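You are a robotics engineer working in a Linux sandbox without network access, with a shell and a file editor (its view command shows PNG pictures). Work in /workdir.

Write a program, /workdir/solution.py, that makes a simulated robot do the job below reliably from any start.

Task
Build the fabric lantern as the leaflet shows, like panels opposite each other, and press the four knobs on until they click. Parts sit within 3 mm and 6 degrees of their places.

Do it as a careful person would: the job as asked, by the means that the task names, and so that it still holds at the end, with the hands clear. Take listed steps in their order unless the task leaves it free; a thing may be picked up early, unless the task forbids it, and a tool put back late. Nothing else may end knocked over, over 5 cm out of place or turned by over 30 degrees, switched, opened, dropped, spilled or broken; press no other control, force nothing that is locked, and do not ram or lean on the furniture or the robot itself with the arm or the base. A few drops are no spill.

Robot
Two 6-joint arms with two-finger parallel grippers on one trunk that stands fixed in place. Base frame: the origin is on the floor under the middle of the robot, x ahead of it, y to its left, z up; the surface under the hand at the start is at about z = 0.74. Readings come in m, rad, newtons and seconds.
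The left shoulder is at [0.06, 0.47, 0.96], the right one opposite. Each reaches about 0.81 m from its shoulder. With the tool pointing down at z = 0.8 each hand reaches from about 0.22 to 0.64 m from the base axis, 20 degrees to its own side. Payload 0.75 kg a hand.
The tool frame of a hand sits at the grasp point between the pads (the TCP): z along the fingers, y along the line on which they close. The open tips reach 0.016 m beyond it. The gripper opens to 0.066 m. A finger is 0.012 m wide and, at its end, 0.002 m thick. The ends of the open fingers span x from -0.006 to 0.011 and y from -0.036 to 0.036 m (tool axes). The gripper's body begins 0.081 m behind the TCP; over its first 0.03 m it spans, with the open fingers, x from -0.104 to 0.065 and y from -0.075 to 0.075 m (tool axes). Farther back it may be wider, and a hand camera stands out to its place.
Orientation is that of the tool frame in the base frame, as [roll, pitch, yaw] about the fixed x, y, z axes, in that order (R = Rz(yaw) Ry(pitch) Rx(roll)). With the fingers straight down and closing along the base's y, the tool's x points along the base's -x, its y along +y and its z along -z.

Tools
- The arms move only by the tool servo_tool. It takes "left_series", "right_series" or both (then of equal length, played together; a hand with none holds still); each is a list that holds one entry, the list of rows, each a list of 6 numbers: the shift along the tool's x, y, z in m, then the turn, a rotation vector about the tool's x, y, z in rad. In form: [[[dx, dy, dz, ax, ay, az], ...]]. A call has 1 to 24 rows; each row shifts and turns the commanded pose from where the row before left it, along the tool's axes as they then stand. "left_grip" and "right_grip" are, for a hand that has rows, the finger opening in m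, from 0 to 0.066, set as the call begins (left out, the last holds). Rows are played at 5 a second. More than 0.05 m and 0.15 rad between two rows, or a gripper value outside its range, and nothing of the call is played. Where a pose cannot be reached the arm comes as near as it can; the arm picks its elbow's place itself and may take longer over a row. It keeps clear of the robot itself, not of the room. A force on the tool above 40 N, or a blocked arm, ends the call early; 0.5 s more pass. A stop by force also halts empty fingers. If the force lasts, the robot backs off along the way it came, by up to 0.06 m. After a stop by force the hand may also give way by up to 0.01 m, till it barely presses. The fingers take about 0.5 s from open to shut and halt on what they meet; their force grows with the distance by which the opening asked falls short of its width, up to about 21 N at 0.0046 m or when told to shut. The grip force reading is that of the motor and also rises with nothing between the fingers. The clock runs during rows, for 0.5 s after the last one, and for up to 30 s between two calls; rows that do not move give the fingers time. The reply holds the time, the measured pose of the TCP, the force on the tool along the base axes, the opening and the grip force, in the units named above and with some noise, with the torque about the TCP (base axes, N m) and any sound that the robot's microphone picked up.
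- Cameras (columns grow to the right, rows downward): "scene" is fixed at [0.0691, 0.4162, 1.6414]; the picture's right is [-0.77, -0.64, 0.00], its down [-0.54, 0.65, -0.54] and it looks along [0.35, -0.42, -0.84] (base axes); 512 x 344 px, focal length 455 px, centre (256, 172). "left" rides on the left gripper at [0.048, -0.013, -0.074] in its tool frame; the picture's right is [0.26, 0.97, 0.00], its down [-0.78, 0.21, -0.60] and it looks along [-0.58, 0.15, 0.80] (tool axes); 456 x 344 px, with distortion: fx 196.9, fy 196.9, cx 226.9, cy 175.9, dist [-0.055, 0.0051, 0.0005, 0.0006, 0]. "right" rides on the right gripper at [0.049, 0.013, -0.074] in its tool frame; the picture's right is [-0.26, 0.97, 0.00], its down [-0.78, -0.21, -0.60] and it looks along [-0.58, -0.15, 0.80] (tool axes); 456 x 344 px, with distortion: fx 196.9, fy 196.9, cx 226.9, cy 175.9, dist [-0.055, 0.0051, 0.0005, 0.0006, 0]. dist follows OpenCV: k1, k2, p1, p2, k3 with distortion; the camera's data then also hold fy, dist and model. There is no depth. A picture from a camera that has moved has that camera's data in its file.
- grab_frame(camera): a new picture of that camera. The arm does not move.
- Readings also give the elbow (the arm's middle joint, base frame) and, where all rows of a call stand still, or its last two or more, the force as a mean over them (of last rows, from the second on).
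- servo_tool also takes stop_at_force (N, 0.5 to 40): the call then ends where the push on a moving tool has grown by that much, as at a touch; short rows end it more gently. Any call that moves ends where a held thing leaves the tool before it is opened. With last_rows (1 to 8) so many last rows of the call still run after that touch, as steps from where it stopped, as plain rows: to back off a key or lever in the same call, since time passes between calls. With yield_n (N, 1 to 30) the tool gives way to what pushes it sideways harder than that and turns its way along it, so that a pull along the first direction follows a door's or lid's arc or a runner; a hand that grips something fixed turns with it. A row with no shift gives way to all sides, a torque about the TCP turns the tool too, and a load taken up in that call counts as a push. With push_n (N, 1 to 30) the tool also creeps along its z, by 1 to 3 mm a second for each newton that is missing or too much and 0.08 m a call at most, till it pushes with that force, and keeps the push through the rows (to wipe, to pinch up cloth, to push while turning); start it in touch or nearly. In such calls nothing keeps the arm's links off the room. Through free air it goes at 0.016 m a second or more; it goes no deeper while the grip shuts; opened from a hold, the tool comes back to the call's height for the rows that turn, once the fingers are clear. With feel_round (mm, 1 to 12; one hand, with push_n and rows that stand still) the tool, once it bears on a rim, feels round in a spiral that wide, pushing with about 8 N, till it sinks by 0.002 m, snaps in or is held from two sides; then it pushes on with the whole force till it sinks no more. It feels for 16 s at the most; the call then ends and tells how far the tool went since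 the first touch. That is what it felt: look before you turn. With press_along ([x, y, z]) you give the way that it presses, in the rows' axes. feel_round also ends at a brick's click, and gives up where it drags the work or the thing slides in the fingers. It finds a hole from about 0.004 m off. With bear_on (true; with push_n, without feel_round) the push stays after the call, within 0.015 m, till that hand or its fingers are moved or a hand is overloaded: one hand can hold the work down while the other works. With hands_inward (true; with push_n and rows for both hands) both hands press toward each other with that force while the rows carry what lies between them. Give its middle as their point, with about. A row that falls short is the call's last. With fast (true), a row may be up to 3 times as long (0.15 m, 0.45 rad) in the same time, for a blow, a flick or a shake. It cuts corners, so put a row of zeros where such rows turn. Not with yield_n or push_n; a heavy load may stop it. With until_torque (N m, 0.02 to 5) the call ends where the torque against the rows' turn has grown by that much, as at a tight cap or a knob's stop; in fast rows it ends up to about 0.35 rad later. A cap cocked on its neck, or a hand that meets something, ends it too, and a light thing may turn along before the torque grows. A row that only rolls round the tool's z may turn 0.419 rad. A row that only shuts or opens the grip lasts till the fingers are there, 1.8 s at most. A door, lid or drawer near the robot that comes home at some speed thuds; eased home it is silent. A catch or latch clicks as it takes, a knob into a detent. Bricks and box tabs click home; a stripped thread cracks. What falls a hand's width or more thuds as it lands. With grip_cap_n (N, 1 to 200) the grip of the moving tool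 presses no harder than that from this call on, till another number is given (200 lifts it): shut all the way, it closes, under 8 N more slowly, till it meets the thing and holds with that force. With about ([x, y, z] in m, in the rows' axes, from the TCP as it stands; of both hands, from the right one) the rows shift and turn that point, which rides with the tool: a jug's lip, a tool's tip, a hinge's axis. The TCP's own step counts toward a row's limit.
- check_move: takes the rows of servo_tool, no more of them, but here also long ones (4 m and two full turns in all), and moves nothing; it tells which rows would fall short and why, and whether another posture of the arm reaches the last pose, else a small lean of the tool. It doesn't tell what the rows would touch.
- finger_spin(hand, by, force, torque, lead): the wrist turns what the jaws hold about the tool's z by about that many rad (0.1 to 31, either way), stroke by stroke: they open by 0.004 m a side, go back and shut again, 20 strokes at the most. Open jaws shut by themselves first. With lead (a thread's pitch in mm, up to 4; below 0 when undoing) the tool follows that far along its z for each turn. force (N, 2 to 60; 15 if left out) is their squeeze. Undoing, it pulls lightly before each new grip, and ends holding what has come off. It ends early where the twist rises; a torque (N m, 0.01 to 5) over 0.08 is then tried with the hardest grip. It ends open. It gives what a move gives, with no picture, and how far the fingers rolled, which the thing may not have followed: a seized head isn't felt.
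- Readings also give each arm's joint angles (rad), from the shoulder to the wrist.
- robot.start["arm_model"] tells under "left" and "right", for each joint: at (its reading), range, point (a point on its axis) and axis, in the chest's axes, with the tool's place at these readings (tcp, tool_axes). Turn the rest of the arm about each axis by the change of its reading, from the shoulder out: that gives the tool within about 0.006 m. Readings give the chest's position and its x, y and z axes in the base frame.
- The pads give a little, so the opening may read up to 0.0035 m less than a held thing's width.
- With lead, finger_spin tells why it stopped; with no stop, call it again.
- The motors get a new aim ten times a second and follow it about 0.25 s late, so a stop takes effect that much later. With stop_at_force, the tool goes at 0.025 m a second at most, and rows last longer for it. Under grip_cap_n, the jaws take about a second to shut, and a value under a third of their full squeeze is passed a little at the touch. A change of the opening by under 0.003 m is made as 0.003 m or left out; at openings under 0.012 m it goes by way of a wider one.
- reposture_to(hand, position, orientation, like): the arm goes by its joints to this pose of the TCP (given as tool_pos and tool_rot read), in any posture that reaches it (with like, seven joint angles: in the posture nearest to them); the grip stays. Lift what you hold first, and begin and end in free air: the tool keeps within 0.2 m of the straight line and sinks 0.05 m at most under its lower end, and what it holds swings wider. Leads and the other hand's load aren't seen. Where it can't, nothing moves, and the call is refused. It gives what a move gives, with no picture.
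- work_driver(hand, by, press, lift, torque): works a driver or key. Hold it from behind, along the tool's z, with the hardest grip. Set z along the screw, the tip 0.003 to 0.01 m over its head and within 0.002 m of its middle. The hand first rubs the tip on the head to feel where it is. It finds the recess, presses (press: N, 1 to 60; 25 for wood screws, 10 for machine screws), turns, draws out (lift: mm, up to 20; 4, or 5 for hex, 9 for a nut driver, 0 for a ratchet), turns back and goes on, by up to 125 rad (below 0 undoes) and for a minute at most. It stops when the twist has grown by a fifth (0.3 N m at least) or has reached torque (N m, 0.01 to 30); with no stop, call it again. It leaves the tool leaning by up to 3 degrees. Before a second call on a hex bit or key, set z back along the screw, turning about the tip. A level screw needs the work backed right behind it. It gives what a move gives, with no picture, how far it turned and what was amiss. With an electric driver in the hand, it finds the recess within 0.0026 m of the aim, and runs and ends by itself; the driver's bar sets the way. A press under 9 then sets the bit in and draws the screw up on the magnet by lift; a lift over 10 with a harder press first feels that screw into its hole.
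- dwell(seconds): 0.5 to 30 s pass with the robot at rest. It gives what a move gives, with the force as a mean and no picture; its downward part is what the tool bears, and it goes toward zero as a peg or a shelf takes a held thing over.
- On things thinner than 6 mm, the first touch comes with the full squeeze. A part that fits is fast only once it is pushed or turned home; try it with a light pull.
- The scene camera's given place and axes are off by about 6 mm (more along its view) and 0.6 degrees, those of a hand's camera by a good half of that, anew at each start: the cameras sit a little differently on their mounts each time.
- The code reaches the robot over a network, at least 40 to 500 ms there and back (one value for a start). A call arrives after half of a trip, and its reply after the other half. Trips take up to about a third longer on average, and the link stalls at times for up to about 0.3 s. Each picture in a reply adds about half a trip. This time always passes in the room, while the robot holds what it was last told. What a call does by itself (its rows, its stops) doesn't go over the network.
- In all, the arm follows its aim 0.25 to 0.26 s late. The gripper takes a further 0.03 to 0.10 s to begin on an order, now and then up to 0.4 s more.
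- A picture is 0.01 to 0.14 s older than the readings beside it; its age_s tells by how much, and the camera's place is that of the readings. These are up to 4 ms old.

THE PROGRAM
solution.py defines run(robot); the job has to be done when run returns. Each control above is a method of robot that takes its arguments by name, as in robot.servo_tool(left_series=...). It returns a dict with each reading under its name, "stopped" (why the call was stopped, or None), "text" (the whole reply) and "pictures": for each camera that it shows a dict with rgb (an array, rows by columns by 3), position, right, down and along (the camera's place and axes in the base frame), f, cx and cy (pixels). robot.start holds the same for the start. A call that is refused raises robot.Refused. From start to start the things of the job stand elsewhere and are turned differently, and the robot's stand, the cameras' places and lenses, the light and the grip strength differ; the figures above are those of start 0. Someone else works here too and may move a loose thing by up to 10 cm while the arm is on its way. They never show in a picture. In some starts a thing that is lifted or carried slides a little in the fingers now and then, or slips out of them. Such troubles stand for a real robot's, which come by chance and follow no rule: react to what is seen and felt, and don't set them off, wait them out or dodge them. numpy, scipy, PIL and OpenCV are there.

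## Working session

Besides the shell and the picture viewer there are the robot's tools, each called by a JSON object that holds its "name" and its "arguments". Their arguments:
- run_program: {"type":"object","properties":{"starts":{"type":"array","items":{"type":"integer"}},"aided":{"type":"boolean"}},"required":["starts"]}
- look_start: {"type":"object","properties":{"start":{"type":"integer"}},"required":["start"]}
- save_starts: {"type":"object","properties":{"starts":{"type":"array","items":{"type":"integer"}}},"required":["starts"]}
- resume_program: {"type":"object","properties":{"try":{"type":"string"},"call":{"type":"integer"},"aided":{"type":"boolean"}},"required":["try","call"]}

Start 0 reads:
t: 0.0
left_tool_pos: [0.2819, 0.0669, 1.0496]
left_tool_rot: [3.123, -0.011, 3.137]
left_wrist_force: [-1.8, 0.8, 0.5]
left_torque: [-0.03, -0.01, -0.01]
left_opening: 0.066
left_grasp_force: 0.1
left_joint angles: [1.068, 0.379, 0.0, 1.084, 0.0, 1.702, 1.061]
left_elbow: [0.14, 0.3241, 1.2168]
right_tool_pos: [0.3836, -0.2355, 0.9993]
right_tool_rot: [-3.131, -0.016, -3.138]
right_wrist_force: [0.1, 0.0, 0.9]
right_torque: [0.0, -0.02, -0.01]
right_opening: 0.066
right_grasp_force: 0.1
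right_joint angles: [0.627, 0.164, 0.0, 1.566, 0.0, 1.433, 0.621]
right_elbow: [0.147, -0.4069, 1.2459]
chest position: [-0.0002, 0.0001, 0.96]
chest axes: [[1.0, -0.0004, 0.0], [0.0004, 1.0, 0.0], [0.0, 0.0, 1.0]]
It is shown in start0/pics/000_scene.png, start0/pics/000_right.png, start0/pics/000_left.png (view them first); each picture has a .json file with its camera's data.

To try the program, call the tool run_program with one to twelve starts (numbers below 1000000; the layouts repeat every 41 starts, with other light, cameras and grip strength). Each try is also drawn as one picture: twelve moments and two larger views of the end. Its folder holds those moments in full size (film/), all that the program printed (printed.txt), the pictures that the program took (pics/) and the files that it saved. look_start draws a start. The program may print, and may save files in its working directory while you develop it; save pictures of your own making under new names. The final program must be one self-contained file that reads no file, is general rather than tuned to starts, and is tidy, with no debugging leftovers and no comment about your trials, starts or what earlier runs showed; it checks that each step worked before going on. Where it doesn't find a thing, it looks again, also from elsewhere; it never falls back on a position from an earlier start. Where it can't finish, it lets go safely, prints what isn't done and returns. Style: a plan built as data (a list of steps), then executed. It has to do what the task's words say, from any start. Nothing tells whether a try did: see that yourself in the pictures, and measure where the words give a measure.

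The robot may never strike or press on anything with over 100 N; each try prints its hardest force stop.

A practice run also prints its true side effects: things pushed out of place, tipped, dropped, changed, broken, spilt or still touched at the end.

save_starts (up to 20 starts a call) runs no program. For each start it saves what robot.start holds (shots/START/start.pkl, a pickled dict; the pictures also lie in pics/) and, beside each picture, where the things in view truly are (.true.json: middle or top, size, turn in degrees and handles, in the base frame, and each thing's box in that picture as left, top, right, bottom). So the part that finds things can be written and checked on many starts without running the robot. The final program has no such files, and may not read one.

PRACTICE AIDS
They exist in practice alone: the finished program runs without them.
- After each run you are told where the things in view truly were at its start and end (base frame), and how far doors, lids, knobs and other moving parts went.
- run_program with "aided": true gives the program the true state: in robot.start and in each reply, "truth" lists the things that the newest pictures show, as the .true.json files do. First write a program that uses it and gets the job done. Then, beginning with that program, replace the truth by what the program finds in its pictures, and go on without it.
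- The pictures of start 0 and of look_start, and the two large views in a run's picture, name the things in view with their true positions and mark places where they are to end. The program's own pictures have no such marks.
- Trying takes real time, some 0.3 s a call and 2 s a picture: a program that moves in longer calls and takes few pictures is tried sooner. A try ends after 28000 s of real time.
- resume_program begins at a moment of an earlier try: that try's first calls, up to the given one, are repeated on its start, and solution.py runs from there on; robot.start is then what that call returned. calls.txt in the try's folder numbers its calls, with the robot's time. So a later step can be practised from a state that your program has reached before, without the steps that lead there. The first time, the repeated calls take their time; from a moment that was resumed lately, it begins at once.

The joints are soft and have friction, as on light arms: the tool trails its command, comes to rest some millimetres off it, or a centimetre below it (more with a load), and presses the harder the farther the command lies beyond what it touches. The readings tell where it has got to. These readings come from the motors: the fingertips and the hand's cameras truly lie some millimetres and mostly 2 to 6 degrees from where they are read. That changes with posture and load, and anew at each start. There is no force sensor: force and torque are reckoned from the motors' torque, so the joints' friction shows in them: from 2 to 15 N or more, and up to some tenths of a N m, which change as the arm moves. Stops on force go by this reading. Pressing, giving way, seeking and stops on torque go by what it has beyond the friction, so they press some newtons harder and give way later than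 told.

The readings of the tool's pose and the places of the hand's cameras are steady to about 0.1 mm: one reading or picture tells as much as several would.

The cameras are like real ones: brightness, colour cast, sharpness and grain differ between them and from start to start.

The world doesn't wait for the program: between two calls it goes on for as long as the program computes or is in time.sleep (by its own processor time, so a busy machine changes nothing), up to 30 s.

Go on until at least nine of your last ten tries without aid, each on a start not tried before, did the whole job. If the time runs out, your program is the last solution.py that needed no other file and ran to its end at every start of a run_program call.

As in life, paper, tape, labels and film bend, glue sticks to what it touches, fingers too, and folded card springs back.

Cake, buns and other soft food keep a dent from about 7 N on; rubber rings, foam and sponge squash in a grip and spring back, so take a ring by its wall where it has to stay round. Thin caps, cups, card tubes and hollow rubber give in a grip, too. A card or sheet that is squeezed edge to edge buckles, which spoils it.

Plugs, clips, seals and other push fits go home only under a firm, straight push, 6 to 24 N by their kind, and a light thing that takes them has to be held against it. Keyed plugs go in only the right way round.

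```bash
cd /workdir; ls -laR . | head -50; cat start0/pics/*.json; nproc; free -g; python3 -V
```

```text
.:
total 16
drwxr-xr-x  4 agent agent 4096 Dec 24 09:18 .
drwxr-xr-x 22 root  root  4096 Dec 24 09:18 ..
drwxr-xr-x  2 agent agent 4096 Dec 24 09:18 pics
drwxr-xr-x  3 agent agent 4096 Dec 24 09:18 start0

./pics:
total 8
drwxr-xr-x 2 agent agent 4096 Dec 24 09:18 .
drwxr-xr-x 4 agent agent 4096 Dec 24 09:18 ..

./start0:
total 12
drwxr-xr-x 3 agent agent 4096 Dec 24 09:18 .
drwxr-xr-x 4 agent agent 4096 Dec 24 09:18 ..
drwxr-xr-x 2 agent agent 4096 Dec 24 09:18 pics

./start0/pics:
total 752
drwxr-xr-x 2 agent agent   4096 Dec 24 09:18 .
drwxr-xr-x 3 agent agent   4096 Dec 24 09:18 ..
-rw-r--r-- 1 agent agent    274 Jan  1  1970 000_left.json
-rw-r--r-- 1 agent agent 258899 Jan  1  1970 000_left.png
-rw-r--r-- 1 agent agent    277 Jan  1  1970 000_right.json
-rw-r--r-- 1 agent agent 213092 Jan  1  1970 000_right.png
-rw-r--r-- 1 agent agent    198 Jan  1  1970 000_scene.json
-rw-r--r-- 1 agent agent 267585 Jan  1  1970 000_scene.png
{"position": [0.2347, 0.0525, 1.1231], "right": [-0.2505, 0.9679, 0.0203], "down": [0.7831, 0.1902, 0.5921], "along": [0.5692, 0.1643, -0.8056], "f": 196.9, "cx": 226.9, "cy": 175.9, "fy": 196.9, "dist": [-0.055, 0.0051, 0.0005, 0.0006, 0], "model": "radial", "age_s": 0.12}{"position": [0.3362, -0.2223, 1.0734], "right": [0.2526, 0.9675, -0.0151], "down": [0.7859, -0.196, 0.5864], "along": [0.5644, -0.1601, -0.8098], "f": 196.9, "cx": 226.9, "cy": 175.9, "fy": 196.9, "dist": [-0.055, 0.0051, 0.0005, 0.0006, 0], "model": "radial", "age_s": 0.098}{"position": [0.0691, 0.4162, 1.6414], "right": [-0.7685, -0.6398, 0.0], "down": [-0.5382, 0.6465, -0.5408], "along": [0.346, -0.4156, -0.8412], "f": 454.6, "cx": 256.0, "cy": 172.0, "age_s": 0.088}2
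               total        used        free      shared  buff/cache   available
Mem:               3           0           3           0           0           3
Swap:              0           0           0
Python 3.13.15
```

View /workdir/start0/pics/000_scene.png

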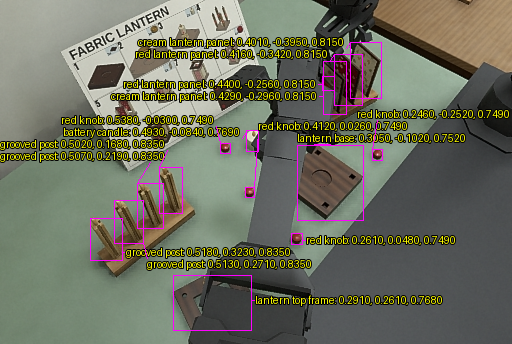

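View /workdir/start0/pics/000_right.png

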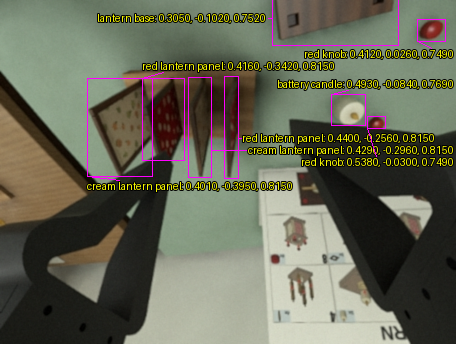

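View /workdir/start0/pics/000_left.png

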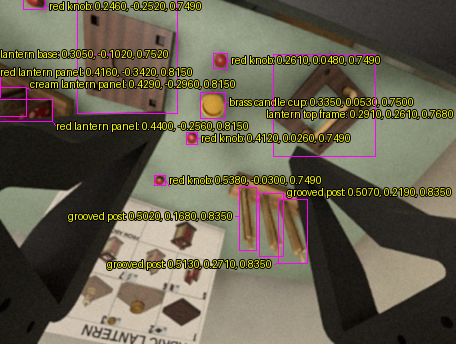

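{"name": "save_starts", "arguments": {"starts": [0,1,2,3,4,5,6,7,8,9,10,11,12,13,14,15,16,17,18,19]}}

```text
shots/0: start.pkl, pics/000_scene.true.json, pics/000_right.true.json, pics/000_left.true.json
shots/1: start.pkl, pics/000_scene.true.json, pics/000_right.true.json, pics/000_left.true.json
shots/2: start.pkl, pics/000_scene.true.json, pics/000_right.true.json, pics/000_left.true.json
shots/3: start.pkl, pics/000_scene.true.json, pics/000_right.true.json, pics/000_left.true.json
shots/4: start.pkl, pics/000_scene.true.json, pics/000_right.true.json, pics/000_left.true.json
shots/5: start.pkl, pics/000_scene.true.json, pics/000_right.true.json, pics/000_left.true.json
shots/6: start.pkl, pics/000_scene.true.json, pics/000_right.true.json, pics/000_left.true.json
shots/7: start.pkl, pics/000_scene.true.json, pics/000_right.true.json, pics/000_left.true.json
shots/8: start.pkl, pics/000_scene.true.json, pics/000_right.true.json, pics/000_left.true.json
shots/9: start.pkl, pics/000_scene.true.json, pics/000_right.true.json, pics/000_left.true.json
shots/10: start.pkl, pics/000_scene.true.json, pics/000_right.true.json, pics/000_left.true.json
shots/11: start.pkl, pics/000_scene.true.json, pics/000_right.true.json, pics/000_left.true.json
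shots/12: start.pkl, pics/000_scene.true.json, pics/000_right.true.json, pics/000_left.true.json
shots/13: start.pkl, pics/000_scene.true.json, pics/000_right.true.json, pics/000_left.true.json
shots/14: start.pkl, pics/000_scene.true.json, pics/000_right.true.json, pics/000_left.true.json
shots/15: start.pkl, pics/000_scene.true.json, pics/000_right.true.json, pics/000_left.true.json
shots/16: start.pkl, pics/000_scene.true.json, pics/000_right.true.json, pics/000_left.true.json
shots/17: start.pkl, pics/000_scene.true.json, pics/000_right.true.json, pics/000_left.true.json
shots/18: start.pkl, pics/000_scene.true.json, pics/000_right.true.json, pics/000_left.true.json
shots/19: start.pkl, pics/000_scene.true.json, pics/000_right.true.json, pics/000_left.true.json
```

{"name": "look_start", "arguments": {"start": 1}}

```text
t: 0.0
left_tool_pos: [0.2642, 0.1203, 1.087]
left_tool_rot: [3.124, -0.01, 3.138]
left_wrist_force: [0.4, 0.0, 0.1]
left_torque: [0.02, -0.02, -0.01]
left_opening: 0.0659
left_grasp_force: 0.2
left_joint angles: [1.042, 0.18, 0.0, 1.25, 0.002, 1.733, 1.038]
left_elbow: [0.1171, 0.3731, 1.2451]
right_tool_pos: [0.2742, -0.0906, 1.0758]
right_tool_rot: [-3.126, -0.012, -3.136]
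right_wrist_force: [1.4, 0.1, -0.9]
right_torque: [-0.01, 0.0, 0.01]
right_opening: 0.0659
right_grasp_force: 0.1
right_joint angles: [1.056, 0.291, 0.0, 1.127, 0.002, 1.742, 1.049]
right_elbow: [0.1299, -0.3448, 1.2302]
chest position: [0.0, -0.0001, 0.9601]
chest axes: [[1.0, -0.0004, 0.0], [0.0004, 1.0, 0.0], [0.0, 0.0, 1.0]]
pictures: runs/002_start1/pics/000_scene.png, runs/002_start1/pics/000_right.png, runs/002_start1/pics/000_left.png
```

```bash
cd /workdir; ls shots/0 shots/0/pics; cat shots/0/pics/000_scene.true.json; echo; echo; cat shots/0/pics/000_left.true.json; python3 -c "
import pickle
d=pickle.load(open('shots/0/start.pkl','rb'))
for k,v in d.items():
    if k=='pictures':
        for c,p in v.items(): print(c,{a:(b if a!='rgb' else b.shape) for a,b in p.items()})
    else: print(k,repr(v))
"; pip list 2>/dev/null
```

```text
shots/0:
pics
start.pkl

shots/0/pics:
000_left.json
000_left.png
000_left.true.json
000_right.json
000_right.png
000_right.true.json
000_scene.json
000_scene.png
000_scene.true.json
{"time_s": 0.0, "things": [{"name": "lantern base", "centre": [0.305, -0.102, 0.752], "size": [0.136, 0.136, 0.024], "yaw": -2.0, "tilt": 0, "foot_top_z": [0.74, 0.764], "box": [297, 145, 363, 220]}, {"name": "brass candle cup", "centre": [0.335, 0.053, 0.75], "size": [0.044, 0.044, 0.02], "yaw": 78.0, "tilt": 0, "foot_top_z": [0.74, 0.76]}, {"name": "battery candle", "centre": [0.493, -0.084, 0.769], "size": [0.036, 0.036, 0.059], "yaw": 92.0, "tilt": 0, "foot_top_z": [0.74, 0.799], "box": [246, 130, 258, 151]}, {"name": "grooved post", "centre": [0.518, 0.323, 0.835], "size": [0.018, 0.018, 0.175], "yaw": 174.0, "tilt": 0, "foot_top_z": [0.748, 0.923], "box": [90, 218, 122, 260]}, {"name": "red lantern panel", "centre": [0.44, -0.256, 0.815], "size":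 [0.09, 0.005, 0.139], "yaw": -16.0, "tilt": 3, "foot_top_z": [0.746, 0.885], "box": [322, 76, 334, 90]}, {"name": "grooved post", "centre": [0.513, 0.271, 0.835], "size": [0.018, 0.018, 0.175], "yaw": 84.0, "tilt": 0, "foot_top_z": [0.748, 0.923], "box": [114, 200, 143, 243]}, {"name": "cream lantern panel", "centre": [0.429, -0.296, 0.815], "size": [0.09, 0.005, 0.139], "yaw": -16.0, "tilt": 3, "foot_top_z": [0.746, 0.885], "box": [323, 61, 346, 114]}, {"name": "grooved post", "centre": [0.507, 0.219, 0.835], "size": [0.018, 0.018, 0.175], "yaw": 84.0, "tilt": 0, "foot_top_z": [0.748, 0.923], "box": [137, 183, 163, 228]}, {"name": "red lantern panel", "centre": [0.416, -0.342, 0.815], "size": [0.09, 0.005, 0.139], "yaw": -16.0, "tilt": 3, "foot_top_z": [0.746, 0.885], "box": [334, 54, 362, 105]}, {"name": "grooved post", "centre": [0.502, 0.168, 0.835], "size": [0.018, 0.018, 0.175], "yaw": 174.0, "tilt": 0, "foot_top_z": [0.748, 0.923], "box": [159, 167, 182, 213]}, {"name": "cream lantern panel", "centre": [0.401, -0.395, 0.815], "size": [0.09, 0.005, 0.139], "yaw": -16.0, "tilt": 3, "foot_top_z": [0.746, 0.885], "box": [350, 42, 381, 98]}, {"name": "lantern top frame", "centre": [0.291, 0.261, 0.768], "size": [0.136, 0.136, 0.056], "yaw": -20.0, "tilt": 0, "foot_top_z": [0.74, 0.796], "box": [173, 275, 251, 330]}, {"name": "red knob", "centre": [0.261, 0.048, 0.749], "size": [0.022, 0.022, 0.018], "yaw": -30.0, "tilt": 0, "foot_top_z": [0.74, 0.758], "box": [291, 233, 302, 244]}, {"name": "red knob", "centre": [0.412, 0.026, 0.749], "size": [0.022, 0.022, 0.018], "yaw": -135.0, "tilt": 0, "foot_top_z": [0.74, 0.758], "box": [245, 187, 254, 197]}, {"name": "red knob", "centre": [0.538, -0.03, 0.749], "size": [0.022, 0.022, 0.018], "yaw": -31.0, "tilt": 0, "foot_top_z":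 [0.74, 0.758], "box": [220, 143, 230, 153]}, {"name": "red knob", "centre": [0.246, -0.252, 0.749], "size": [0.022, 0.022, 0.018], "yaw": -173.0, "tilt": 0, "foot_top_z": [0.74, 0.758], "box": [372, 149, 382, 160]}]}

{"time_s": 0.0, "things": [{"name": "lantern base", "centre": [0.305, -0.102, 0.752], "size": [0.136, 0.136, 0.024], "yaw": -2.0, "tilt": 0, "foot_top_z": [0.74, 0.764], "box": [77, -2, 177, 113]}, {"name": "brass candle cup", "centre": [0.335, 0.053, 0.75], "size": [0.044, 0.044, 0.02], "yaw": 78.0, "tilt": 0, "foot_top_z": [0.74, 0.76], "box": [200, 92, 225, 118]}, {"name": "battery candle", "centre": [0.493, -0.084, 0.769], "size": [0.036, 0.036, 0.059], "yaw": 92.0, "tilt": 0, "foot_top_z": [0.74, 0.799]}, {"name": "grooved post", "centre": [0.518, 0.323, 0.835], "size": [0.018, 0.018, 0.175], "yaw": 174.0, "tilt": 0, "foot_top_z": [0.748, 0.923]}, {"name": "red lantern panel", "centre": [0.44, -0.256, 0.815], "size": [0.09, 0.005, 0.139], "yaw": -16.0, "tilt": 3, "foot_top_z": [0.746, 0.885], "box": [-5, 99, 52, 121]}, {"name": "grooved post", "centre": [0.513, 0.271, 0.835], "size": [0.018, 0.018, 0.175], "yaw": 84.0, "tilt": 0, "foot_top_z": [0.748, 0.923], "box": [278, 199, 307, 263]}, {"name": "cream lantern panel", "centre": [0.429, -0.296, 0.815], "size": [0.09, 0.005, 0.139], "yaw": -16.0, "tilt": 3, "foot_top_z": [0.746, 0.885], "box": [-12, 87, 26, 116]}, {"name": "grooved post", "centre": [0.507, 0.219, 0.835], "size": [0.018, 0.018, 0.175], "yaw": 84.0, "tilt": 0, "foot_top_z": [0.748, 0.923], "box": [259, 193, 283, 256]}, {"name": "red lantern panel", "centre": [0.416, -0.342, 0.815], "size": [0.09, 0.005, 0.139], "yaw": -16.0, "tilt": 3, "foot_top_z": [0.746, 0.885], "box": [-12, 73, 0, 97]}, {"name": "grooved post", "centre": [0.502, 0.168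, 0.835], "size": [0.018, 0.018, 0.175], "yaw": 174.0, "tilt": 0, "foot_top_z": [0.748, 0.923], "box": [239, 187, 256, 250]}, {"name": "cream lantern panel", "centre": [0.401, -0.395, 0.815], "size": [0.09, 0.005, 0.139], "yaw": -16.0, "tilt": 3, "foot_top_z": [0.746, 0.885]}, {"name": "lantern top frame", "centre": [0.291, 0.261, 0.768], "size": [0.136, 0.136, 0.056], "yaw": -20.0, "tilt": 0, "foot_top_z": [0.74, 0.796], "box": [273, 54, 375, 156]}, {"name": "red knob", "centre": [0.261, 0.048, 0.749], "size": [0.022, 0.022, 0.018], "yaw": -30.0, "tilt": 0, "foot_top_z": [0.74, 0.758], "box": [213, 53, 227, 68]}, {"name": "red knob", "centre": [0.412, 0.026, 0.749], "size": [0.022, 0.022, 0.018], "yaw": -135.0, "tilt": 0, "foot_top_z": [0.74, 0.758], "box": [186, 132, 197, 144]}, {"name": "red knob", "centre": [0.538, -0.03, 0.749], "size": [0.022, 0.022, 0.018], "yaw": -31.0, "tilt": 0, "foot_top_z": [0.74, 0.758], "box": [154, 175, 165, 185]}, {"name": "red knob", "centre": [0.246, -0.252, 0.749], "size": [0.022, 0.022, 0.018], "yaw": -173.0, "tilt": 0, "foot_top_z": [0.74, 0.758], "box": [23, -5, 45, 9]}]}stopped None
text 't: 0.0\nleft_tool_pos: [0.2819, 0.0669, 1.0496]\nleft_tool_rot: [3.123, -0.011, 3.137]\nleft_wrist_force: [-1.8, 0.8, 0.5]\nleft_torque: [-0.03, -0.01, -0.01]\nleft_opening: 0.066\nleft_grasp_force: 0.1\nleft_joint angles: [1.068, 0.379, 0.0, 1.084, 0.0, 1.702, 1.061]\nleft_elbow: [0.14, 0.3241, 1.2168]\nright_tool_pos: [0.3836, -0.2355, 0.9993]\nright_tool_rot: [-3.131, -0.016, -3.138]\nright_wrist_force: [0.1, 0.0, 0.9]\nright_torque: [0.0, -0.02, -0.01]\nright_opening: 0.066\nright_grasp_force: 0.1\nright_joint angles: [0.627, 0.164, 0.0, 1.566, 0.0, 1.433, 0.621]\nright_elbow: [0.147, -0.4069, 1.2459]\nchest position: [-0.0002, 0.0001, 0.96]\nchest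 axes: [[1.0, -0.0004, 0.0], [0.0004, 1.0, 0.0], [0.0, 0.0, 1.0]]'
t 0.0
left_tool_pos [0.2819, 0.0669, 1.0496]
left_tool_rot [3.123, -0.011, 3.137]
left_wrist_force [-1.8, 0.8, 0.5]
left_torque [-0.03, -0.01, -0.01]
left_opening 0.066
left_grasp_force 0.1
left_joint angles [1.068, 0.379, 0.0, 1.084, 0.0, 1.702, 1.061]
left_elbow [0.14, 0.3241, 1.2168]
right_tool_pos [0.3836, -0.2355, 0.9993]
right_tool_rot [-3.131, -0.016, -3.138]
right_wrist_force [0.1, 0.0, 0.9]
right_torque [0.0, -0.02, -0.01]
right_opening 0.066
right_grasp_force 0.1
right_joint angles [0.627, 0.164, 0.0, 1.566, 0.0, 1.433, 0.621]
right_elbow [0.147, -0.4069, 1.2459]
chest position [-0.0002, 0.0001, 0.96]
chest axes [[1.0, -0.0004, 0.0], [0.0004, 1.0, 0.0], [0.0, 0.0, 1.0]]
scene {'position': array([0.0691, 0.4162, 1.6414]), 'right': array([-0.7685, -0.6398,  0.    ]), 'down': array([-0.5382,  0.6465, -0.5408]), 'along': array([ 0.346 , -0.4156, -0.8412]), 'f': 454.6, 'cx': 256.0, 'cy': 172.0, 'age_s': 0.088, 'rgb': (344, 512, 3)}
right {'position': array([ 0.3362, -0.2223,  1.0734]), 'right': array([ 0.2526,  0.9675, -0.0151]), 'down': array([ 0.7859, -0.196 ,  0.5864]), 'along': array([ 0.5644, -0.1601, -0.8098]), 'f': 196.9, 'cx': 226.9, 'cy': 175.9, 'fy': 196.9, 'dist': array([-0.055 ,  0.0051,  0.0005,  0.0006,  0.    ]), 'model': 'radial', 'age_s': 0.098, 'rgb': (344, 456, 3)}
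left {'position': array([0.2347, 0.0525, 1.1231]), 'right': array([-0.2505,  0.9679,  0.0203]), 'down': array([0.7831, 0.1902, 0.5921]), 'along': array([ 0.5692,  0.1643, -0.8056]), 'f': 196.9, 'cx': 226.9, 'cy': 175.9, 'fy': 196.9, 'dist': array([-0.055 ,  0.0051,  0.0005,  0.0006,  0.    ]), 'model': 'radial', 'age_s': 0.12, 'rgb': (344, 456, 3)}
arm_model {'left': {'at': [1.06727, 0.37856, 0.0, 1.0835, 0.00087, 1.70135, 1.06151], 'range': [[-3.05433, 3.05433], [-1.81514, 1.22173], [0.0, 0.0], [0.03491, 3.10669], [-3.05433, 3.05433], [-1.8326, 2.19911], [-3.05433, 3.05433]], 'point': [[0.06, 0.47, -0.048], [0.06, 0.47, 0.0], [0.06, 0.47, 0.0], [0.1402, 0.3244, 0.2568], [0.2361, 0.1503, 0.2785], [0.2841, 0.0632, 0.2893], [0.2829, 0.0651, 0.1846]], 'axis': [[0.0, 0.0, -1.0], [0.8759, 0.4824, 0.0], [0.0, 0.0, 0.0], [0.8759, 0.4824, 0.0], [-0.4796, 0.8707, -0.1086], [0.876, 0.4824, -0.0008], [0.0112, -0.0186, 0.9998]], 'slides': [False, False, False, False, False, False, False], 'tcp': [0.2819, 0.0669, 0.0896], 'tool_axes': [[-0.9999, 0.0051, 0.0105], [0.0053, 0.9998, 0.0186], [-0.0104, 0.0186, -0.9998]]}, 'right': {'at': [0.62657, 0.16354, 0.0, 1.56591, 0.00052, 1.43222, 0.62186], 'range': [[-3.05433, 3.05433], [-1.81514, 1.22173], [0.0, 0.0], [0.03491, 3.10669], [-3.05433, 3.05433], [-1.8326, 2.19911], [-3.05433, 3.05433]], 'point': [[0.06, -0.47, -0.0481], [0.06, -0.47, 0.0], [0.06, -0.47, 0.0], [0.1472, -0.4069, 0.2863], [0.3071, -0.2911, 0.2547], [0.3871, -0.2332, 0.2389], [0.3854, -0.2344, 0.1342]], 'axis': [[0.0, 0.0, 1.0], [-0.5864, 0.81, 0.0], [0.0, 0.0, 0.0], [-0.5864, 0.81, 0.0], [0.7998, 0.5791, -0.158], [-0.5864, 0.8101, 0.0006], [-0.0166, -0.0113, -0.9998]], 'slides': [False, False, False, False, False, False, False], 'tcp': [0.3839, -0.2354, 0.0392], 'tool_axes':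 [[-0.9999, -0.0038, 0.0159], [-0.004, 0.9999, -0.0113], [-0.0158, -0.0113, -0.9998]]}}
```

{"name": "save_starts", "arguments": {"starts": [20,21,22,23,24,25,26,27,28,29,30,31,32,33,34,35,36,37,38,39]}}

```text
shots/20: start.pkl, pics/000_scene.true.json, pics/000_right.true.json, pics/000_left.true.json
shots/21: start.pkl, pics/000_scene.true.json, pics/000_right.true.json, pics/000_left.true.json
shots/22: start.pkl, pics/000_scene.true.json, pics/000_right.true.json, pics/000_left.true.json
shots/23: start.pkl, pics/000_scene.true.json, pics/000_right.true.json, pics/000_left.true.json
shots/24: start.pkl, pics/000_scene.true.json, pics/000_right.true.json, pics/000_left.true.json
shots/25: start.pkl, pics/000_scene.true.json, pics/000_right.true.json, pics/000_left.true.json
shots/26: start.pkl, pics/000_scene.true.json, pics/000_right.true.json, pics/000_left.true.json
shots/27: start.pkl, pics/000_scene.true.json, pics/000_right.true.json, pics/000_left.true.json
shots/28: start.pkl, pics/000_scene.true.json, pics/000_right.true.json, pics/000_left.true.json
shots/29: start.pkl, pics/000_scene.true.json, pics/000_right.true.json, pics/000_left.true.json
shots/30: start.pkl, pics/000_scene.true.json, pics/000_right.true.json, pics/000_left.true.json
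shots/31: start.pkl, pics/000_scene.true.json, pics/000_right.true.json, pics/000_left.true.json
shots/32: start.pkl, pics/000_scene.true.json, pics/000_right.true.json, pics/000_left.true.json
shots/33: start.pkl, pics/000_scene.true.json, pics/000_right.true.json, pics/000_left.true.json
shots/34: start.pkl, pics/000_scene.true.json, pics/000_right.true.json, pics/000_left.true.json
shots/35: start.pkl, pics/000_scene.true.json, pics/000_right.true.json, pics/000_left.true.json
shots/36: start.pkl, pics/000_scene.true.json, pics/000_right.true.json, pics/000_left.true.json
shots/37: start.pkl, pics/000_scene.true.json, pics/000_right.true.json, pics/000_left.true.json
shots/38: start.pkl, pics/000_scene.true.json, pics/000_right.true.json, pics/000_left.true.json
shots/39: start.pkl, pics/000_scene.true.json, pics/000_right.true.json, pics/000_left.true.json
```

View /workdir/runs/002_start1/pics/000_scene.png

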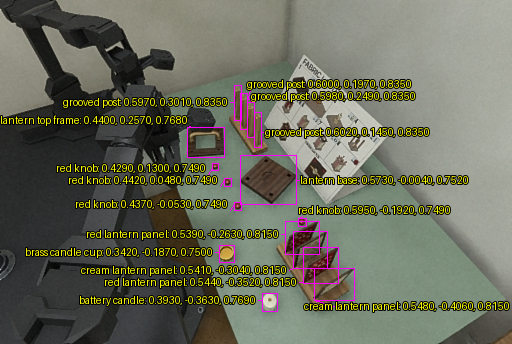

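{"name": "save_starts", "arguments": {"starts": [40,41,42,82]}}

```text
shots/40: start.pkl, pics/000_scene.true.json, pics/000_right.true.json, pics/000_left.true.json
shots/41: start.pkl, pics/000_scene.true.json, pics/000_right.true.json, pics/000_left.true.json
shots/42: start.pkl, pics/000_scene.true.json, pics/000_right.true.json, pics/000_left.true.json
shots/82: start.pkl, pics/000_scene.true.json, pics/000_right.true.json, pics/000_left.true.json
```

```bash
cd /workdir; mkdir -p dev v; cat > dev/sheet.py <<'E'
import sys,cv2,numpy as np
def sheet(ims,cols,path,scale=1):
    h=max(i.shape[0] for i in ims);w=max(i.shape[1] for i in ims)
    rows=(len(ims)+cols-1)//cols
    S=np.zeros((rows*h,cols*w,3),np.uint8)
    for k,i in enumerate(ims):
        S[k//cols*h:k//cols*h+i.shape[0],k%cols*w:k%cols*w+i.shape[1]]=i
    if scale!=1: S=cv2.resize(S,None,fx=scale,fy=scale,interpolation=cv2.INTER_CUBIC if scale>1 else cv2.INTER_AREA)
    cv2.imwrite(path,S)
E
python3 - <<'E'
import sys;sys.path.insert(0,'dev')
from sheet import *
import json,pickle
for b in range(4):
    ims=[]
    for s in range(b*12,min(40,b*12+12)):
        i=cv2.imread(f'shots/{s}/pics/000_scene.png');cv2.putText(i,str(s),(5,20),0,.7,(0,255,255),2);ims.append(i)
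    sheet(ims,3,f'v/sc{b}.png')
for s in range(40):
    T={}
    for c in['scene','left','right']:
        for t in json.load(open(f'shots/{s}/pics/000_{c}.true.json'))['things']:
            T[(t['name'],tuple(t['centre']))]=t
    d=pickle.load(open(f'shots/{s}/start.pkl','rb'))
    print(s,d['pictures']['scene']['position'],d['pictures']['scene']['f'],d['pictures']['left']['f'],d['chest position'],d['arm_model']['left']['point'][1],d['left_tool_pos'],d['right_tool_pos'])
    if s<8:
      for k in sorted(T): print('    ',k,T[k]['size'],T[k]['yaw'],T[k]['tilt'],T[k]['foot_top_z'])
E
```

```text
0 [0.0691 0.4162 1.6414] 454.6 196.9 [-0.0002, 0.0001, 0.96] [0.06, 0.47, 0.0] [0.2819, 0.0669, 1.0496] [0.3836, -0.2355, 0.9993]
     ('battery candle', (0.493, -0.084, 0.769)) [0.036, 0.036, 0.059] 92.0 0 [0.74, 0.799]
     ('brass candle cup', (0.335, 0.053, 0.75)) [0.044, 0.044, 0.02] 78.0 0 [0.74, 0.76]
     ('cream lantern panel', (0.401, -0.395, 0.815)) [0.09, 0.005, 0.139] -16.0 3 [0.746, 0.885]
     ('cream lantern panel', (0.429, -0.296, 0.815)) [0.09, 0.005, 0.139] -16.0 3 [0.746, 0.885]
     ('grooved post', (0.502, 0.168, 0.835)) [0.018, 0.018, 0.175] 174.0 0 [0.748, 0.923]
     ('grooved post', (0.507, 0.219, 0.835)) [0.018, 0.018, 0.175] 84.0 0 [0.748, 0.923]
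     ('grooved post', (0.513, 0.271, 0.835)) [0.018, 0.018, 0.175] 84.0 0 [0.748, 0.923]
     ('grooved post', (0.518, 0.323, 0.835)) [0.018, 0.018, 0.175] 174.0 0 [0.748, 0.923]
     ('lantern base', (0.305, -0.102, 0.752)) [0.136, 0.136, 0.024] -2.0 0 [0.74, 0.764]
     ('lantern top frame', (0.291, 0.261, 0.768)) [0.136, 0.136, 0.056] -20.0 0 [0.74, 0.796]
     ('red knob', (0.246, -0.252, 0.749)) [0.022, 0.022, 0.018] -173.0 0 [0.74, 0.758]
     ('red knob', (0.261, 0.048, 0.749)) [0.022, 0.022, 0.018] -30.0 0 [0.74, 0.758]
     ('red knob', (0.412, 0.026, 0.749)) [0.022, 0.022, 0.018] -135.0 0 [0.74, 0.758]
     ('red knob', (0.538, -0.03, 0.749)) [0.022, 0.022, 0.018] -31.0 0 [0.74, 0.758]
     ('red lantern panel', (0.416, -0.342, 0.815)) [0.09, 0.005, 0.139] -16.0 3 [0.746, 0.885]
     ('red lantern panel', (0.44, -0.256, 0.815)) [0.09, 0.005, 0.139] -16.0 3 [0.746, 0.885]
1 [ 0.268  -0.5262  1.6094] 306.9 196.9 [0.0, -0.0001, 0.9601] [0.06, 0.47, 0.0] [0.2642, 0.1203, 1.087] [0.2742, -0.0906, 1.0758]
     ('battery candle', (0.393, -0.363, 0.769)) [0.036, 0.036, 0.059] -171.0 0 [0.74, 0.799]
     ('brass candle cup', (0.342, -0.187, 0.75)) [0.044, 0.044, 0.02] -90.0 0 [0.74, 0.76]
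     ('cream lantern panel', (0.541, -0.304, 0.815)) [0.09, 0.005, 0.139] 4.0 3 [0.746, 0.885]
     ('cream lantern panel', (0.548, -0.406, 0.815)) [0.09, 0.005, 0.139] 4.0 3 [0.746, 0.885]
     ('grooved post', (0.597, 0.301, 0.835)) [0.018, 0.018, 0.175] -178.0 0 [0.748, 0.923]
     ('grooved post', (0.598, 0.249, 0.835)) [0.018, 0.018, 0.175] 92.0 0 [0.748, 0.923]
     ('grooved post', (0.6, 0.197, 0.835)) [0.018, 0.018, 0.175] 92.0 0 [0.748, 0.923]
     ('grooved post', (0.602, 0.145, 0.835)) [0.018, 0.018, 0.175] -178.0 0 [0.748, 0.923]
     ('lantern base', (0.573, -0.004, 0.752)) [0.136, 0.136, 0.024] -155.0 0 [0.74, 0.764]
     ('lantern top frame', (0.44, 0.257, 0.768)) [0.136, 0.136, 0.056] -20.0 0 [0.74, 0.796]
     ('red knob', (0.429, 0.13, 0.749)) [0.022, 0.022, 0.018] -138.0 0 [0.74, 0.758]
     ('red knob', (0.437, -0.053, 0.749)) [0.022, 0.022, 0.018] 135.0 0 [0.74, 0.758]
     ('red knob', (0.442, 0.048, 0.749)) [0.022, 0.022, 0.018] -119.0 0 [0.74, 0.758]
     ('red knob', (0.595, -0.192, 0.749)) [0.022, 0.022, 0.018] -137.0 0 [0.74, 0.758]
     ('red lantern panel', (0.539, -0.263, 0.815)) [0.09, 0.005, 0.139] 4.0 3 [0.746, 0.885]
     ('red lantern panel', (0.544, -0.352, 0.815)) [0.09, 0.005, 0.139] 4.0 3 [0.746, 0.885]
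2 [ 0.0277 -0.7532  1.3673] 472.6 196.9 [0.0003, 0.0, 0.96] [0.06, 0.47, 0.0] [0.2682, 0.1104, 1.0772] [0.3305, -0.124, 1.0525]
     ('battery candle', (0.463, 0.061, 0.769)) [0.036, 0.036, 0.059] -67.0 0 [0.74, 0.799]
     ('brass candle cup', (0.335, -0.245, 0.75)) [0.044, 0.044, 0.02] -40.0 0 [0.74, 0.76]
     ('cream lantern panel', (0.45, -0.397, 0.815)) [0.09, 0.005, 0.139] -23.0 3 [0.746, 0.885]
     ('cream lantern panel', (0.489, -0.302, 0.815)) [0.09, 0.005, 0.139] -23.0 3 [0.746, 0.885]
     ('grooved post', (0.479, 0.185, 0.835)) [0.018, 0.018, 0.175] 175.0 0 [0.748, 0.923]
     ('grooved post', (0.483, 0.236, 0.835)) [0.018, 0.018, 0.175] 85.0 0 [0.748, 0.923]
     ('grooved post', (0.487, 0.288, 0.835)) [0.018, 0.018, 0.175] 85.0 0 [0.748, 0.923]
     ('grooved post', (0.492, 0.34, 0.835)) [0.018, 0.018, 0.175] 175.0 0 [0.748, 0.923]
     ('lantern base', (0.439, -0.079, 0.752)) [0.136, 0.136, 0.024] -96.0 0 [0.74, 0.764]
     ('lantern top frame', (0.343, 0.265, 0.768)) [0.136, 0.136, 0.056] 98.0 0 [0.74, 0.796]
     ('red knob', (0.268, -0.088, 0.749)) [0.022, 0.022, 0.018] 69.0 0 [0.74, 0.758]
     ('red knob', (0.304, 0.06, 0.749)) [0.022, 0.022, 0.018] 112.0 0 [0.74, 0.758]
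     ('red knob', (0.33, 0.008, 0.749)) [0.022, 0.022, 0.018] 72.0 0 [0.74, 0.758]
     ('red knob', (0.417, 0.127, 0.749)) [0.022, 0.022, 0.018] -89.0 0 [0.74, 0.758]
     ('red lantern panel', (0.471, -0.347, 0.815)) [0.09, 0.005, 0.139] -23.0 3 [0.746, 0.885]
     ('red lantern panel', (0.505, -0.264, 0.815)) [0.09, 0.005, 0.139] -23.0 3 [0.746, 0.885]
3 [ 0.2311 -0.6963  1.4688] 308.8 196.9 [-0.0, 0.0001, 0.9599] [0.06, 0.47, 0.0] [0.3457, 0.2363, 1.0845] [0.2792, -0.0728, 1.0696]
     ('battery candle', (0.606, 0.076, 0.769)) [0.036, 0.036, 0.059] 21.0 0 [0.74, 0.799]
     ('brass candle cup', (0.522, -0.069, 0.75)) [0.044, 0.044, 0.02] 32.0 0 [0.74, 0.76]
     ('cream lantern panel', (0.488, -0.311, 0.815)) [0.09, 0.005, 0.139] -29.0 3 [0.746, 0.885]
     ('cream lantern panel', (0.538, -0.222, 0.815)) [0.09, 0.005, 0.139] -29.0 3 [0.746, 0.885]
     ('grooved post', (0.567, 0.379, 0.835)) [0.018, 0.018, 0.175] -168.0 0 [0.748, 0.923]
     ('grooved post', (0.578, 0.328, 0.835)) [0.018, 0.018, 0.175] 102.0 0 [0.748, 0.923]
     ('grooved post', (0.588, 0.277, 0.835)) [0.018, 0.018, 0.175] 102.0 0 [0.748, 0.923]
     ('grooved post', (0.598, 0.226, 0.835)) [0.018, 0.018, 0.175] -168.0 0 [0.748, 0.923]
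     ('lantern base', (0.311, -0.286, 0.752)) [0.136, 0.136, 0.024] 9.0 0 [0.74, 0.764]
     ('lantern top frame', (0.489, 0.06, 0.768)) [0.136, 0.136, 0.056] 92.0 0 [0.74, 0.796]
     ('red knob', (0.36, 0.102, 0.749)) [0.022, 0.022, 0.018] 68.0 0 [0.74, 0.758]
     ('red knob', (0.367, 0.046, 0.749)) [0.022, 0.022, 0.018] -74.0 0 [0.74, 0.758]
     ('red knob', (0.432, 0.367, 0.749)) [0.022, 0.022, 0.018] -69.0 0 [0.74, 0.758]
     ('red knob', (0.469, 0.215, 0.749)) [0.022, 0.022, 0.018] -141.0 0 [0.74, 0.758]
     ('red lantern panel', (0.515, -0.264, 0.815)) [0.09, 0.005, 0.139] -29.0 3 [0.746, 0.885]
     ('red lantern panel', (0.558, -0.185, 0.815)) [0.09, 0.005, 0.139] -29.0 3 [0.746, 0.885]
4 [ 0.1237 -0.157   1.805 ] 385.5 196.9 [0.0001, -0.0, 0.9602] [0.06, 0.47, 0.0] [0.328, 0.1313, 1.0209] [0.3835, -0.163, 0.9633]
     ('battery candle', (0.241, -0.029, 0.769)) [0.036, 0.036, 0.059] -20.0 0 [0.74, 0.799]
     ('brass candle cup', (0.362, -0.092, 0.75)) [0.044, 0.044, 0.02] 8.0 0 [0.74, 0.76]
     ('cream lantern panel', (0.487, -0.332, 0.815)) [0.09, 0.005, 0.139] 8.0 3 [0.746, 0.885]
     ('cream lantern panel', (0.501, -0.433, 0.815)) [0.09, 0.005, 0.139] 8.0 3 [0.746, 0.885]
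     ('grooved post', (0.515, 0.155, 0.835)) [0.018, 0.018, 0.175] 170.0 0 [0.748, 0.923]
     ('grooved post', (0.523, 0.206, 0.835)) [0.018, 0.018, 0.175] 80.0 0 [0.748, 0.923]
     ('grooved post', (0.532, 0.258, 0.835)) [0.018, 0.018, 0.175] 80.0 0 [0.748, 0.923]
     ('grooved post', (0.54, 0.309, 0.835)) [0.018, 0.018, 0.175] 170.0 0 [0.748, 0.923]
     ('lantern base', (0.506, -0.028, 0.752)) [0.136, 0.136, 0.024] 104.0 0 [0.74, 0.764]
     ('lantern top frame', (0.309, 0.165, 0.768)) [0.136, 0.136, 0.056] 73.0 0 [0.74, 0.796]
     ('red knob', (0.304, -0.088, 0.749)) [0.022, 0.022, 0.018] -49.0 0 [0.74, 0.758]
     ('red knob', (0.317, -0.029, 0.749)) [0.022, 0.022, 0.018] 123.0 0 [0.74, 0.758]
     ('red knob', (0.444, 0.096, 0.749)) [0.022, 0.022, 0.018] -167.0 0 [0.74, 0.758]
     ('red knob', (0.482, -0.143, 0.749)) [0.022, 0.022, 0.018] 93.0 0 [0.74, 0.758]
     ('red lantern panel', (0.481, -0.291, 0.815)) [0.09, 0.005, 0.139] 8.0 3 [0.746, 0.885]
     ('red lantern panel', (0.493, -0.379, 0.815)) [0.09, 0.005, 0.139] 8.0 3 [0.746, 0.885]
5 [ 0.0228 -0.5244  1.7118] 343.6 196.9 [0.0001, 0.0001, 0.9601] [0.06, 0.47, 0.0] [0.2795, 0.0751, 1.0789] [0.3261, -0.1347, 0.9991]
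     ('battery candle', (0.286, -0.132, 0.769)) [0.036, 0.036, 0.059] 151.0 0 [0.74, 0.799]
     ('brass candle cup', (0.455, -0.555, 0.75)) [0.044, 0.044, 0.02] 87.0 0 [0.74, 0.76]
     ('cream lantern panel', (0.453, -0.333, 0.815)) [0.09, 0.005, 0.139] 1.0 3 [0.746, 0.885]
     ('cream lantern panel', (0.455, -0.435, 0.815)) [0.09, 0.005, 0.139] 1.0 3 [0.746, 0.885]
     ('grooved post', (0.577, 0.26, 0.835)) [0.018, 0.018, 0.175] -170.0 0 [0.748, 0.923]
     ('grooved post', (0.586, 0.209, 0.835)) [0.018, 0.018, 0.175] 100.0 0 [0.748, 0.923]
     ('grooved post', (0.595, 0.158, 0.835)) [0.018, 0.018, 0.175] 100.0 0 [0.748, 0.923]
     ('grooved post', (0.605, 0.107, 0.835)) [0.018, 0.018, 0.175] -170.0 0 [0.748, 0.923]
     ('lantern base', (0.523, -0.056, 0.752)) [0.136, 0.136, 0.024] -33.0 0 [0.74, 0.764]
     ('lantern top frame', (0.437, 0.303, 0.768)) [0.136, 0.136, 0.056] 13.0 0 [0.74, 0.796]
     ('red knob', (0.273, 0.163, 0.749)) [0.022, 0.022, 0.018] -140.0 0 [0.74, 0.758]
     ('red knob', (0.373, 0.057, 0.749)) [0.022, 0.022, 0.018] -74.0 0 [0.74, 0.758]
     ('red knob', (0.398, -0.105, 0.749)) [0.022, 0.022, 0.018] 159.0 0 [0.74, 0.758]
     ('red knob', (0.574, -0.226, 0.749)) [0.022, 0.022, 0.018] -129.0 0 [0.74, 0.758]
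     ('red lantern panel', (0.452, -0.291, 0.815)) [0.09, 0.005, 0.139] 1.0 3 [0.746, 0.885]
     ('red lantern panel', (0.454, -0.381, 0.815)) [0.09, 0.005, 0.139] 1.0 3 [0.746, 0.885]
6 [ 0.1173 -0.6747  1.485 ] 388.4 196.9 [-0.0001, -0.0, 0.9598] [0.06, 0.47, 0.0] [0.3308, 0.1266, 1.0516] [0.3162, -0.1578, 1.0771]
     ('battery candle', (0.42, 0.041, 0.769)) [0.036, 0.036, 0.059] -103.0 0 [0.74, 0.799]
     ('brass candle cup', (0.346, -0.135, 0.75)) [0.044, 0.044, 0.02] -128.0 0 [0.74, 0.76]
     ('cream lantern panel', (0.447, -0.369, 0.815)) [0.09, 0.005, 0.139] -34.0 3 [0.746, 0.885]
     ('cream lantern panel', (0.505, -0.284, 0.815)) [0.09, 0.005, 0.139] -34.0 3 [0.746, 0.885]
     ('grooved post', (0.571, 0.307, 0.835)) [0.018, 0.018, 0.175] -169.0 0 [0.748, 0.923]
     ('grooved post', (0.581, 0.256, 0.835)) [0.018, 0.018, 0.175] 101.0 0 [0.748, 0.923]
     ('grooved post', (0.59, 0.205, 0.835)) [0.018, 0.018, 0.175] 101.0 0 [0.748, 0.923]
     ('grooved post', (0.6, 0.154, 0.835)) [0.018, 0.018, 0.175] -169.0 0 [0.748, 0.923]
     ('lantern base', (0.474, -0.084, 0.752)) [0.136, 0.136, 0.024] -94.0 0 [0.74, 0.764]
     ('lantern top frame', (0.394, 0.205, 0.768)) [0.136, 0.136, 0.056] -145.0 0 [0.74, 0.796]
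     ('red knob', (0.281, -0.051, 0.749)) [0.022, 0.022, 0.018] -16.0 0 [0.74, 0.758]
     ('red knob', (0.472, 0.055, 0.749)) [0.022, 0.022, 0.018] -171.0 0 [0.74, 0.758]
     ('red knob', (0.554, 0.017, 0.749)) [0.022, 0.022, 0.018] 1.0 0 [0.74, 0.758]
     ('red knob', (0.607, -0.058, 0.749)) [0.022, 0.022, 0.018] -129.0 0 [0.74, 0.758]
     ('red lantern panel', (0.478, -0.324, 0.815)) [0.09, 0.005, 0.139] -34.0 3 [0.746, 0.885]
     ('red lantern panel', (0.528, -0.25, 0.815)) [0.09, 0.005, 0.139] -34.0 3 [0.746, 0.885]
7 [ 0.1789 -0.6822  1.4273] 356.6 196.9 [-0.0, -0.0001, 0.9598] [0.06, 0.47, 0.0] [0.3685, 0.1977, 1.0322] [0.278, -0.0762, 1.0724]
     ('battery candle', (0.301, -0.015, 0.769)) [0.036, 0.036, 0.059] 13.0 0 [0.74, 0.799]
     ('brass candle cup', (0.348, 0.101, 0.75)) [0.044, 0.044, 0.02] -134.0 0 [0.74, 0.76]
     ('cream lantern panel', (0.328, -0.354, 0.815)) [0.09, 0.005, 0.139] -31.0 3 [0.746, 0.885]
     ('cream lantern panel', (0.38, -0.266, 0.815)) [0.09, 0.005, 0.139] -31.0 3 [0.746, 0.885]
     ('grooved post', (0.516, 0.334, 0.835)) [0.018, 0.018, 0.175] -167.0 0 [0.748, 0.923]
     ('grooved post', (0.528, 0.283, 0.835)) [0.018, 0.018, 0.175] 103.0 0 [0.748, 0.923]
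     ('grooved post', (0.539, 0.232, 0.835)) [0.018, 0.018, 0.175] 103.0 0 [0.748, 0.923]
     ('grooved post', (0.551, 0.181, 0.835)) [0.018, 0.018, 0.175] -167.0 0 [0.748, 0.923]
     ('lantern base', (0.45, -0.047, 0.752)) [0.136, 0.136, 0.024] -65.0 0 [0.74, 0.764]
     ('lantern top frame', (0.301, 0.337, 0.768)) [0.136, 0.136, 0.056] -72.0 0 [0.74, 0.796]
     ('red knob', (0.213, 0.17, 0.749)) [0.022, 0.022, 0.018] 142.0 0 [0.74, 0.758]
     ('red knob', (0.262, -0.073, 0.749)) [0.022, 0.022, 0.018] 111.0 0 [0.74, 0.758]
     ('red knob', (0.45, 0.12, 0.749)) [0.022, 0.022, 0.018] 106.0 0 [0.74, 0.758]
     ('red knob', (0.518, 0.085, 0.749)) [0.022, 0.022, 0.018] -3.0 0 [0.74, 0.758]
     ('red lantern panel', (0.356, -0.308, 0.815)) [0.09, 0.005, 0.139] -31.0 3 [0.746, 0.885]
     ('red lantern panel', (0.402, -0.23, 0.815)) [0.09, 0.005, 0.139] -31.0 3 [0.746, 0.885]
8 [ 0.1502 -0.6406  1.5314] 305.3 196.9 [-0.0, 0.0001, 0.96] [0.06, 0.47, 0.0] [0.3305, 0.1232, 0.9844] [0.2595, -0.1277, 1.0727]
9 [-0.5112 -1.0771  1.8268] 472.6 196.9 [-0.0001, -0.0, 0.9599] [0.06, 0.47, 0.0] [0.3142, 0.1632, 1.0616] [0.3308, -0.1243, 1.0401]
10 [ 0.0763 -0.7859  1.2407] 410.8 196.9 [0.0, 0.0001, 0.9601] [0.06, 0.47, 0.0] [0.2957, 0.1952, 1.0876] [0.3927, -0.1383, 0.9632]
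11 [ 0.1753 -0.5678  1.495 ] 315.7 196.9 [0.0, -0.0, 0.9601] [0.06, 0.47, 0.0] [0.3508, 0.2265, 1.0118] [0.2792, -0.0742, 1.0852]
12 [-0.2414  0.576   1.8245] 472.6 196.9 [-0.0001, 0.0001, 0.96] [0.06, 0.47, 0.0] [0.3215, 0.1484, 1.026] [0.3705, -0.192, 1.017]
13 [ 0.1565 -0.7231  1.3382] 368.8 196.9 [0.0001, 0.0001, 0.96] [0.06, 0.47, 0.0] [0.3196, 0.1527, 1.0486] [0.3349, -0.1106, 1.0049]
14 [-0.898  -1.1082  2.2354] 472.6 196.9 [0.0, 0.0001, 0.9601] [0.06, 0.47, 0.0] [0.355, 0.2203, 1.0128] [0.3287, -0.129, 0.9961]
15 [-0.8151 -1.209   2.284 ] 472.6 196.9 [0.0001, 0.0, 0.96] [0.06, 0.47, 0.0] [0.3035, 0.1825, 1.0866] [0.3255, -0.1368, 1.0059]
16 [ 0.0068 -0.2892  2.0539] 472.6 196.9 [-0.0002, 0.0001, 0.9599] [0.06, 0.47, 0.0] [0.3387, 0.1002, 0.9979] [0.3166, -0.1565, 1.0244]
17 [ 0.0881 -0.6885  1.3588] 383.0 196.9 [-0.0001, -0.0001, 0.9601] [0.06, 0.47, 0.0] [0.3832, 0.1642, 0.9636] [0.331, -0.1221, 0.9974]
18 [-0.138   0.4026  1.6406] 472.6 196.9 [-0.0001, 0.0001, 0.96] [0.06, 0.47, 0.0] [0.3752, 0.1826, 1.005] [0.3702, -0.192, 0.9866]
19 [ 0.2395 -0.6796  1.5443] 350.9 196.9 [0.0002, -0.0001, 0.9599] [0.06, 0.47, 0.0] [0.3379, 0.1023, 1.0405] [0.3119, -0.1659, 1.0534]
20 [ 0.2728 -0.7135  1.4473] 344.1 196.9 [0.0001, 0.0002, 0.96] [0.06, 0.47, 0.0] [0.4437, 0.3764, 1.0288] [0.3452, -0.0679, 1.0261]
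21 [ 0.1862 -0.7882  1.3619] 371.2 196.9 [0.0, 0.0001, 0.96] [0.06, 0.47, 0.0] [0.3349, 0.1132, 1.0336] [0.3157, -0.1601, 1.0371]
22 [-0.2031 -0.4685  1.913 ] 472.6 196.9 [0.0002, 0.0, 0.9601] [0.06, 0.47, 0.0] [0.3605, 0.2107, 1.0039] [0.3266, -0.133, 1.0027]
23 [-0.1199 -0.6392  1.8195] 472.6 196.9 [-0.0002, 0.0002, 0.9601] [0.06, 0.47, 0.0] [0.3287, 0.1296, 0.9939] [0.3779, -0.1763, 0.9898]
24 [ 0.2357 -0.7638  1.3648] 334.3 196.9 [0.0001, 0.0001, 0.9601] [0.06, 0.47, 0.0] [0.3284, 0.1314, 1.0337] [0.3442, -0.2382, 1.0324]
25 [-0.1784  0.5547  1.9527] 472.6 196.9 [0.0001, -0.0001, 0.9599] [0.06, 0.47, 0.0] [0.3273, 0.1346, 1.0452] [0.3238, -0.1407, 1.0282]
26 [-0.4346 -1.28    1.7386] 472.6 196.9 [-0.0, -0.0001, 0.96] [0.06, 0.47, 0.0] [0.3231, 0.1443, 1.043] [0.2655, -0.1149, 1.065]
27 [ 0.4496 -0.6974  1.5072] 322.4 196.9 [0.0, -0.0002, 0.9599] [0.06, 0.47, 0.0] [0.2837, 0.055, 1.0511] [0.3433, -0.2388, 1.0565]
28 [ 0.036  -0.4715  1.6375] 367.0 196.9 [0.0001, -0.0001, 0.96] [0.06, 0.47, 0.0] [0.3278, 0.1327, 1.0099] [0.3882, -0.1499, 0.9629]
29 [ 0.1979 -0.7935  1.1756] 449.9 196.9 [-0.0001, -0.0, 0.96] [0.06, 0.47, 0.0] [0.2669, 0.112, 1.0609] [0.3159, -0.158, 1.0517]
30 [ 0.1119 -0.0038  1.8031] 382.3 196.9 [-0.0001, -0.0003, 0.9598] [0.06, 0.47, 0.0] [0.3397, 0.0955, 1.0034] [0.3523, -0.2252, 1.0795]
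31 [ 0.284  -0.744   1.4718] 320.8 196.9 [-0.0, -0.0001, 0.9601] [0.06, 0.47, 0.0] [0.3279, 0.131, 0.9938] [0.3237, -0.1416, 1.0461]
32 [ 0.2201 -0.7124  1.3793] 372.3 196.9 [-0.0001, -0.0002, 0.96] [0.06, 0.47, 0.0] [0.3094, 0.1716, 1.0808] [0.2733, -0.0934, 1.0805]
33 [ 0.2683 -0.6138  1.4866] 365.8 196.9 [-0.0001, -0.0, 0.96] [0.06, 0.47, 0.0] [0.3136, 0.1656, 1.078] [0.2774, -0.079, 1.074]
34 [-0.1803  0.4557  1.5033] 471.7 196.9 [0.0, -0.0, 0.9602] [0.06, 0.47, 0.0] [0.3224, 0.1466, 1.0543] [0.3306, -0.1242, 1.0032]
35 [ 0.2633 -0.6652  1.5408] 347.7 196.9 [-0.0001, -0.0002, 0.96] [0.06, 0.47, 0.0] [0.3291, 0.129, 1.046] [0.2631, -0.1204, 1.0845]
36 [ 0.1022 -0.5807  1.6268] 352.7 196.9 [0.0002, -0.0001, 0.9601] [0.06, 0.47, 0.0] [0.3146, 0.163, 1.0801] [0.3839, -0.1605, 0.963]
37 [-0.025  -0.8863  1.7281] 472.6 196.9 [-0.0, -0.0, 0.96] [0.06, 0.47, 0.0] [0.3834, 0.1659, 0.9832] [0.2676, -0.1105, 1.0798]
38 [ 0.2198 -0.748   1.4068] 370.0 196.9 [-0.0002, 0.0002, 0.96] [0.06, 0.47, 0.0] [0.3399, 0.0956, 1.0136] [0.3288, -0.1275, 1.0063]
39 [ 0.07   -0.8549  1.8718] 472.6 196.9 [0.0, 0.0001, 0.9601] [0.06, 0.47, 0.0] [0.3294, 0.1269, 1.0019] [0.3271, -0.1314, 1.0325]
```

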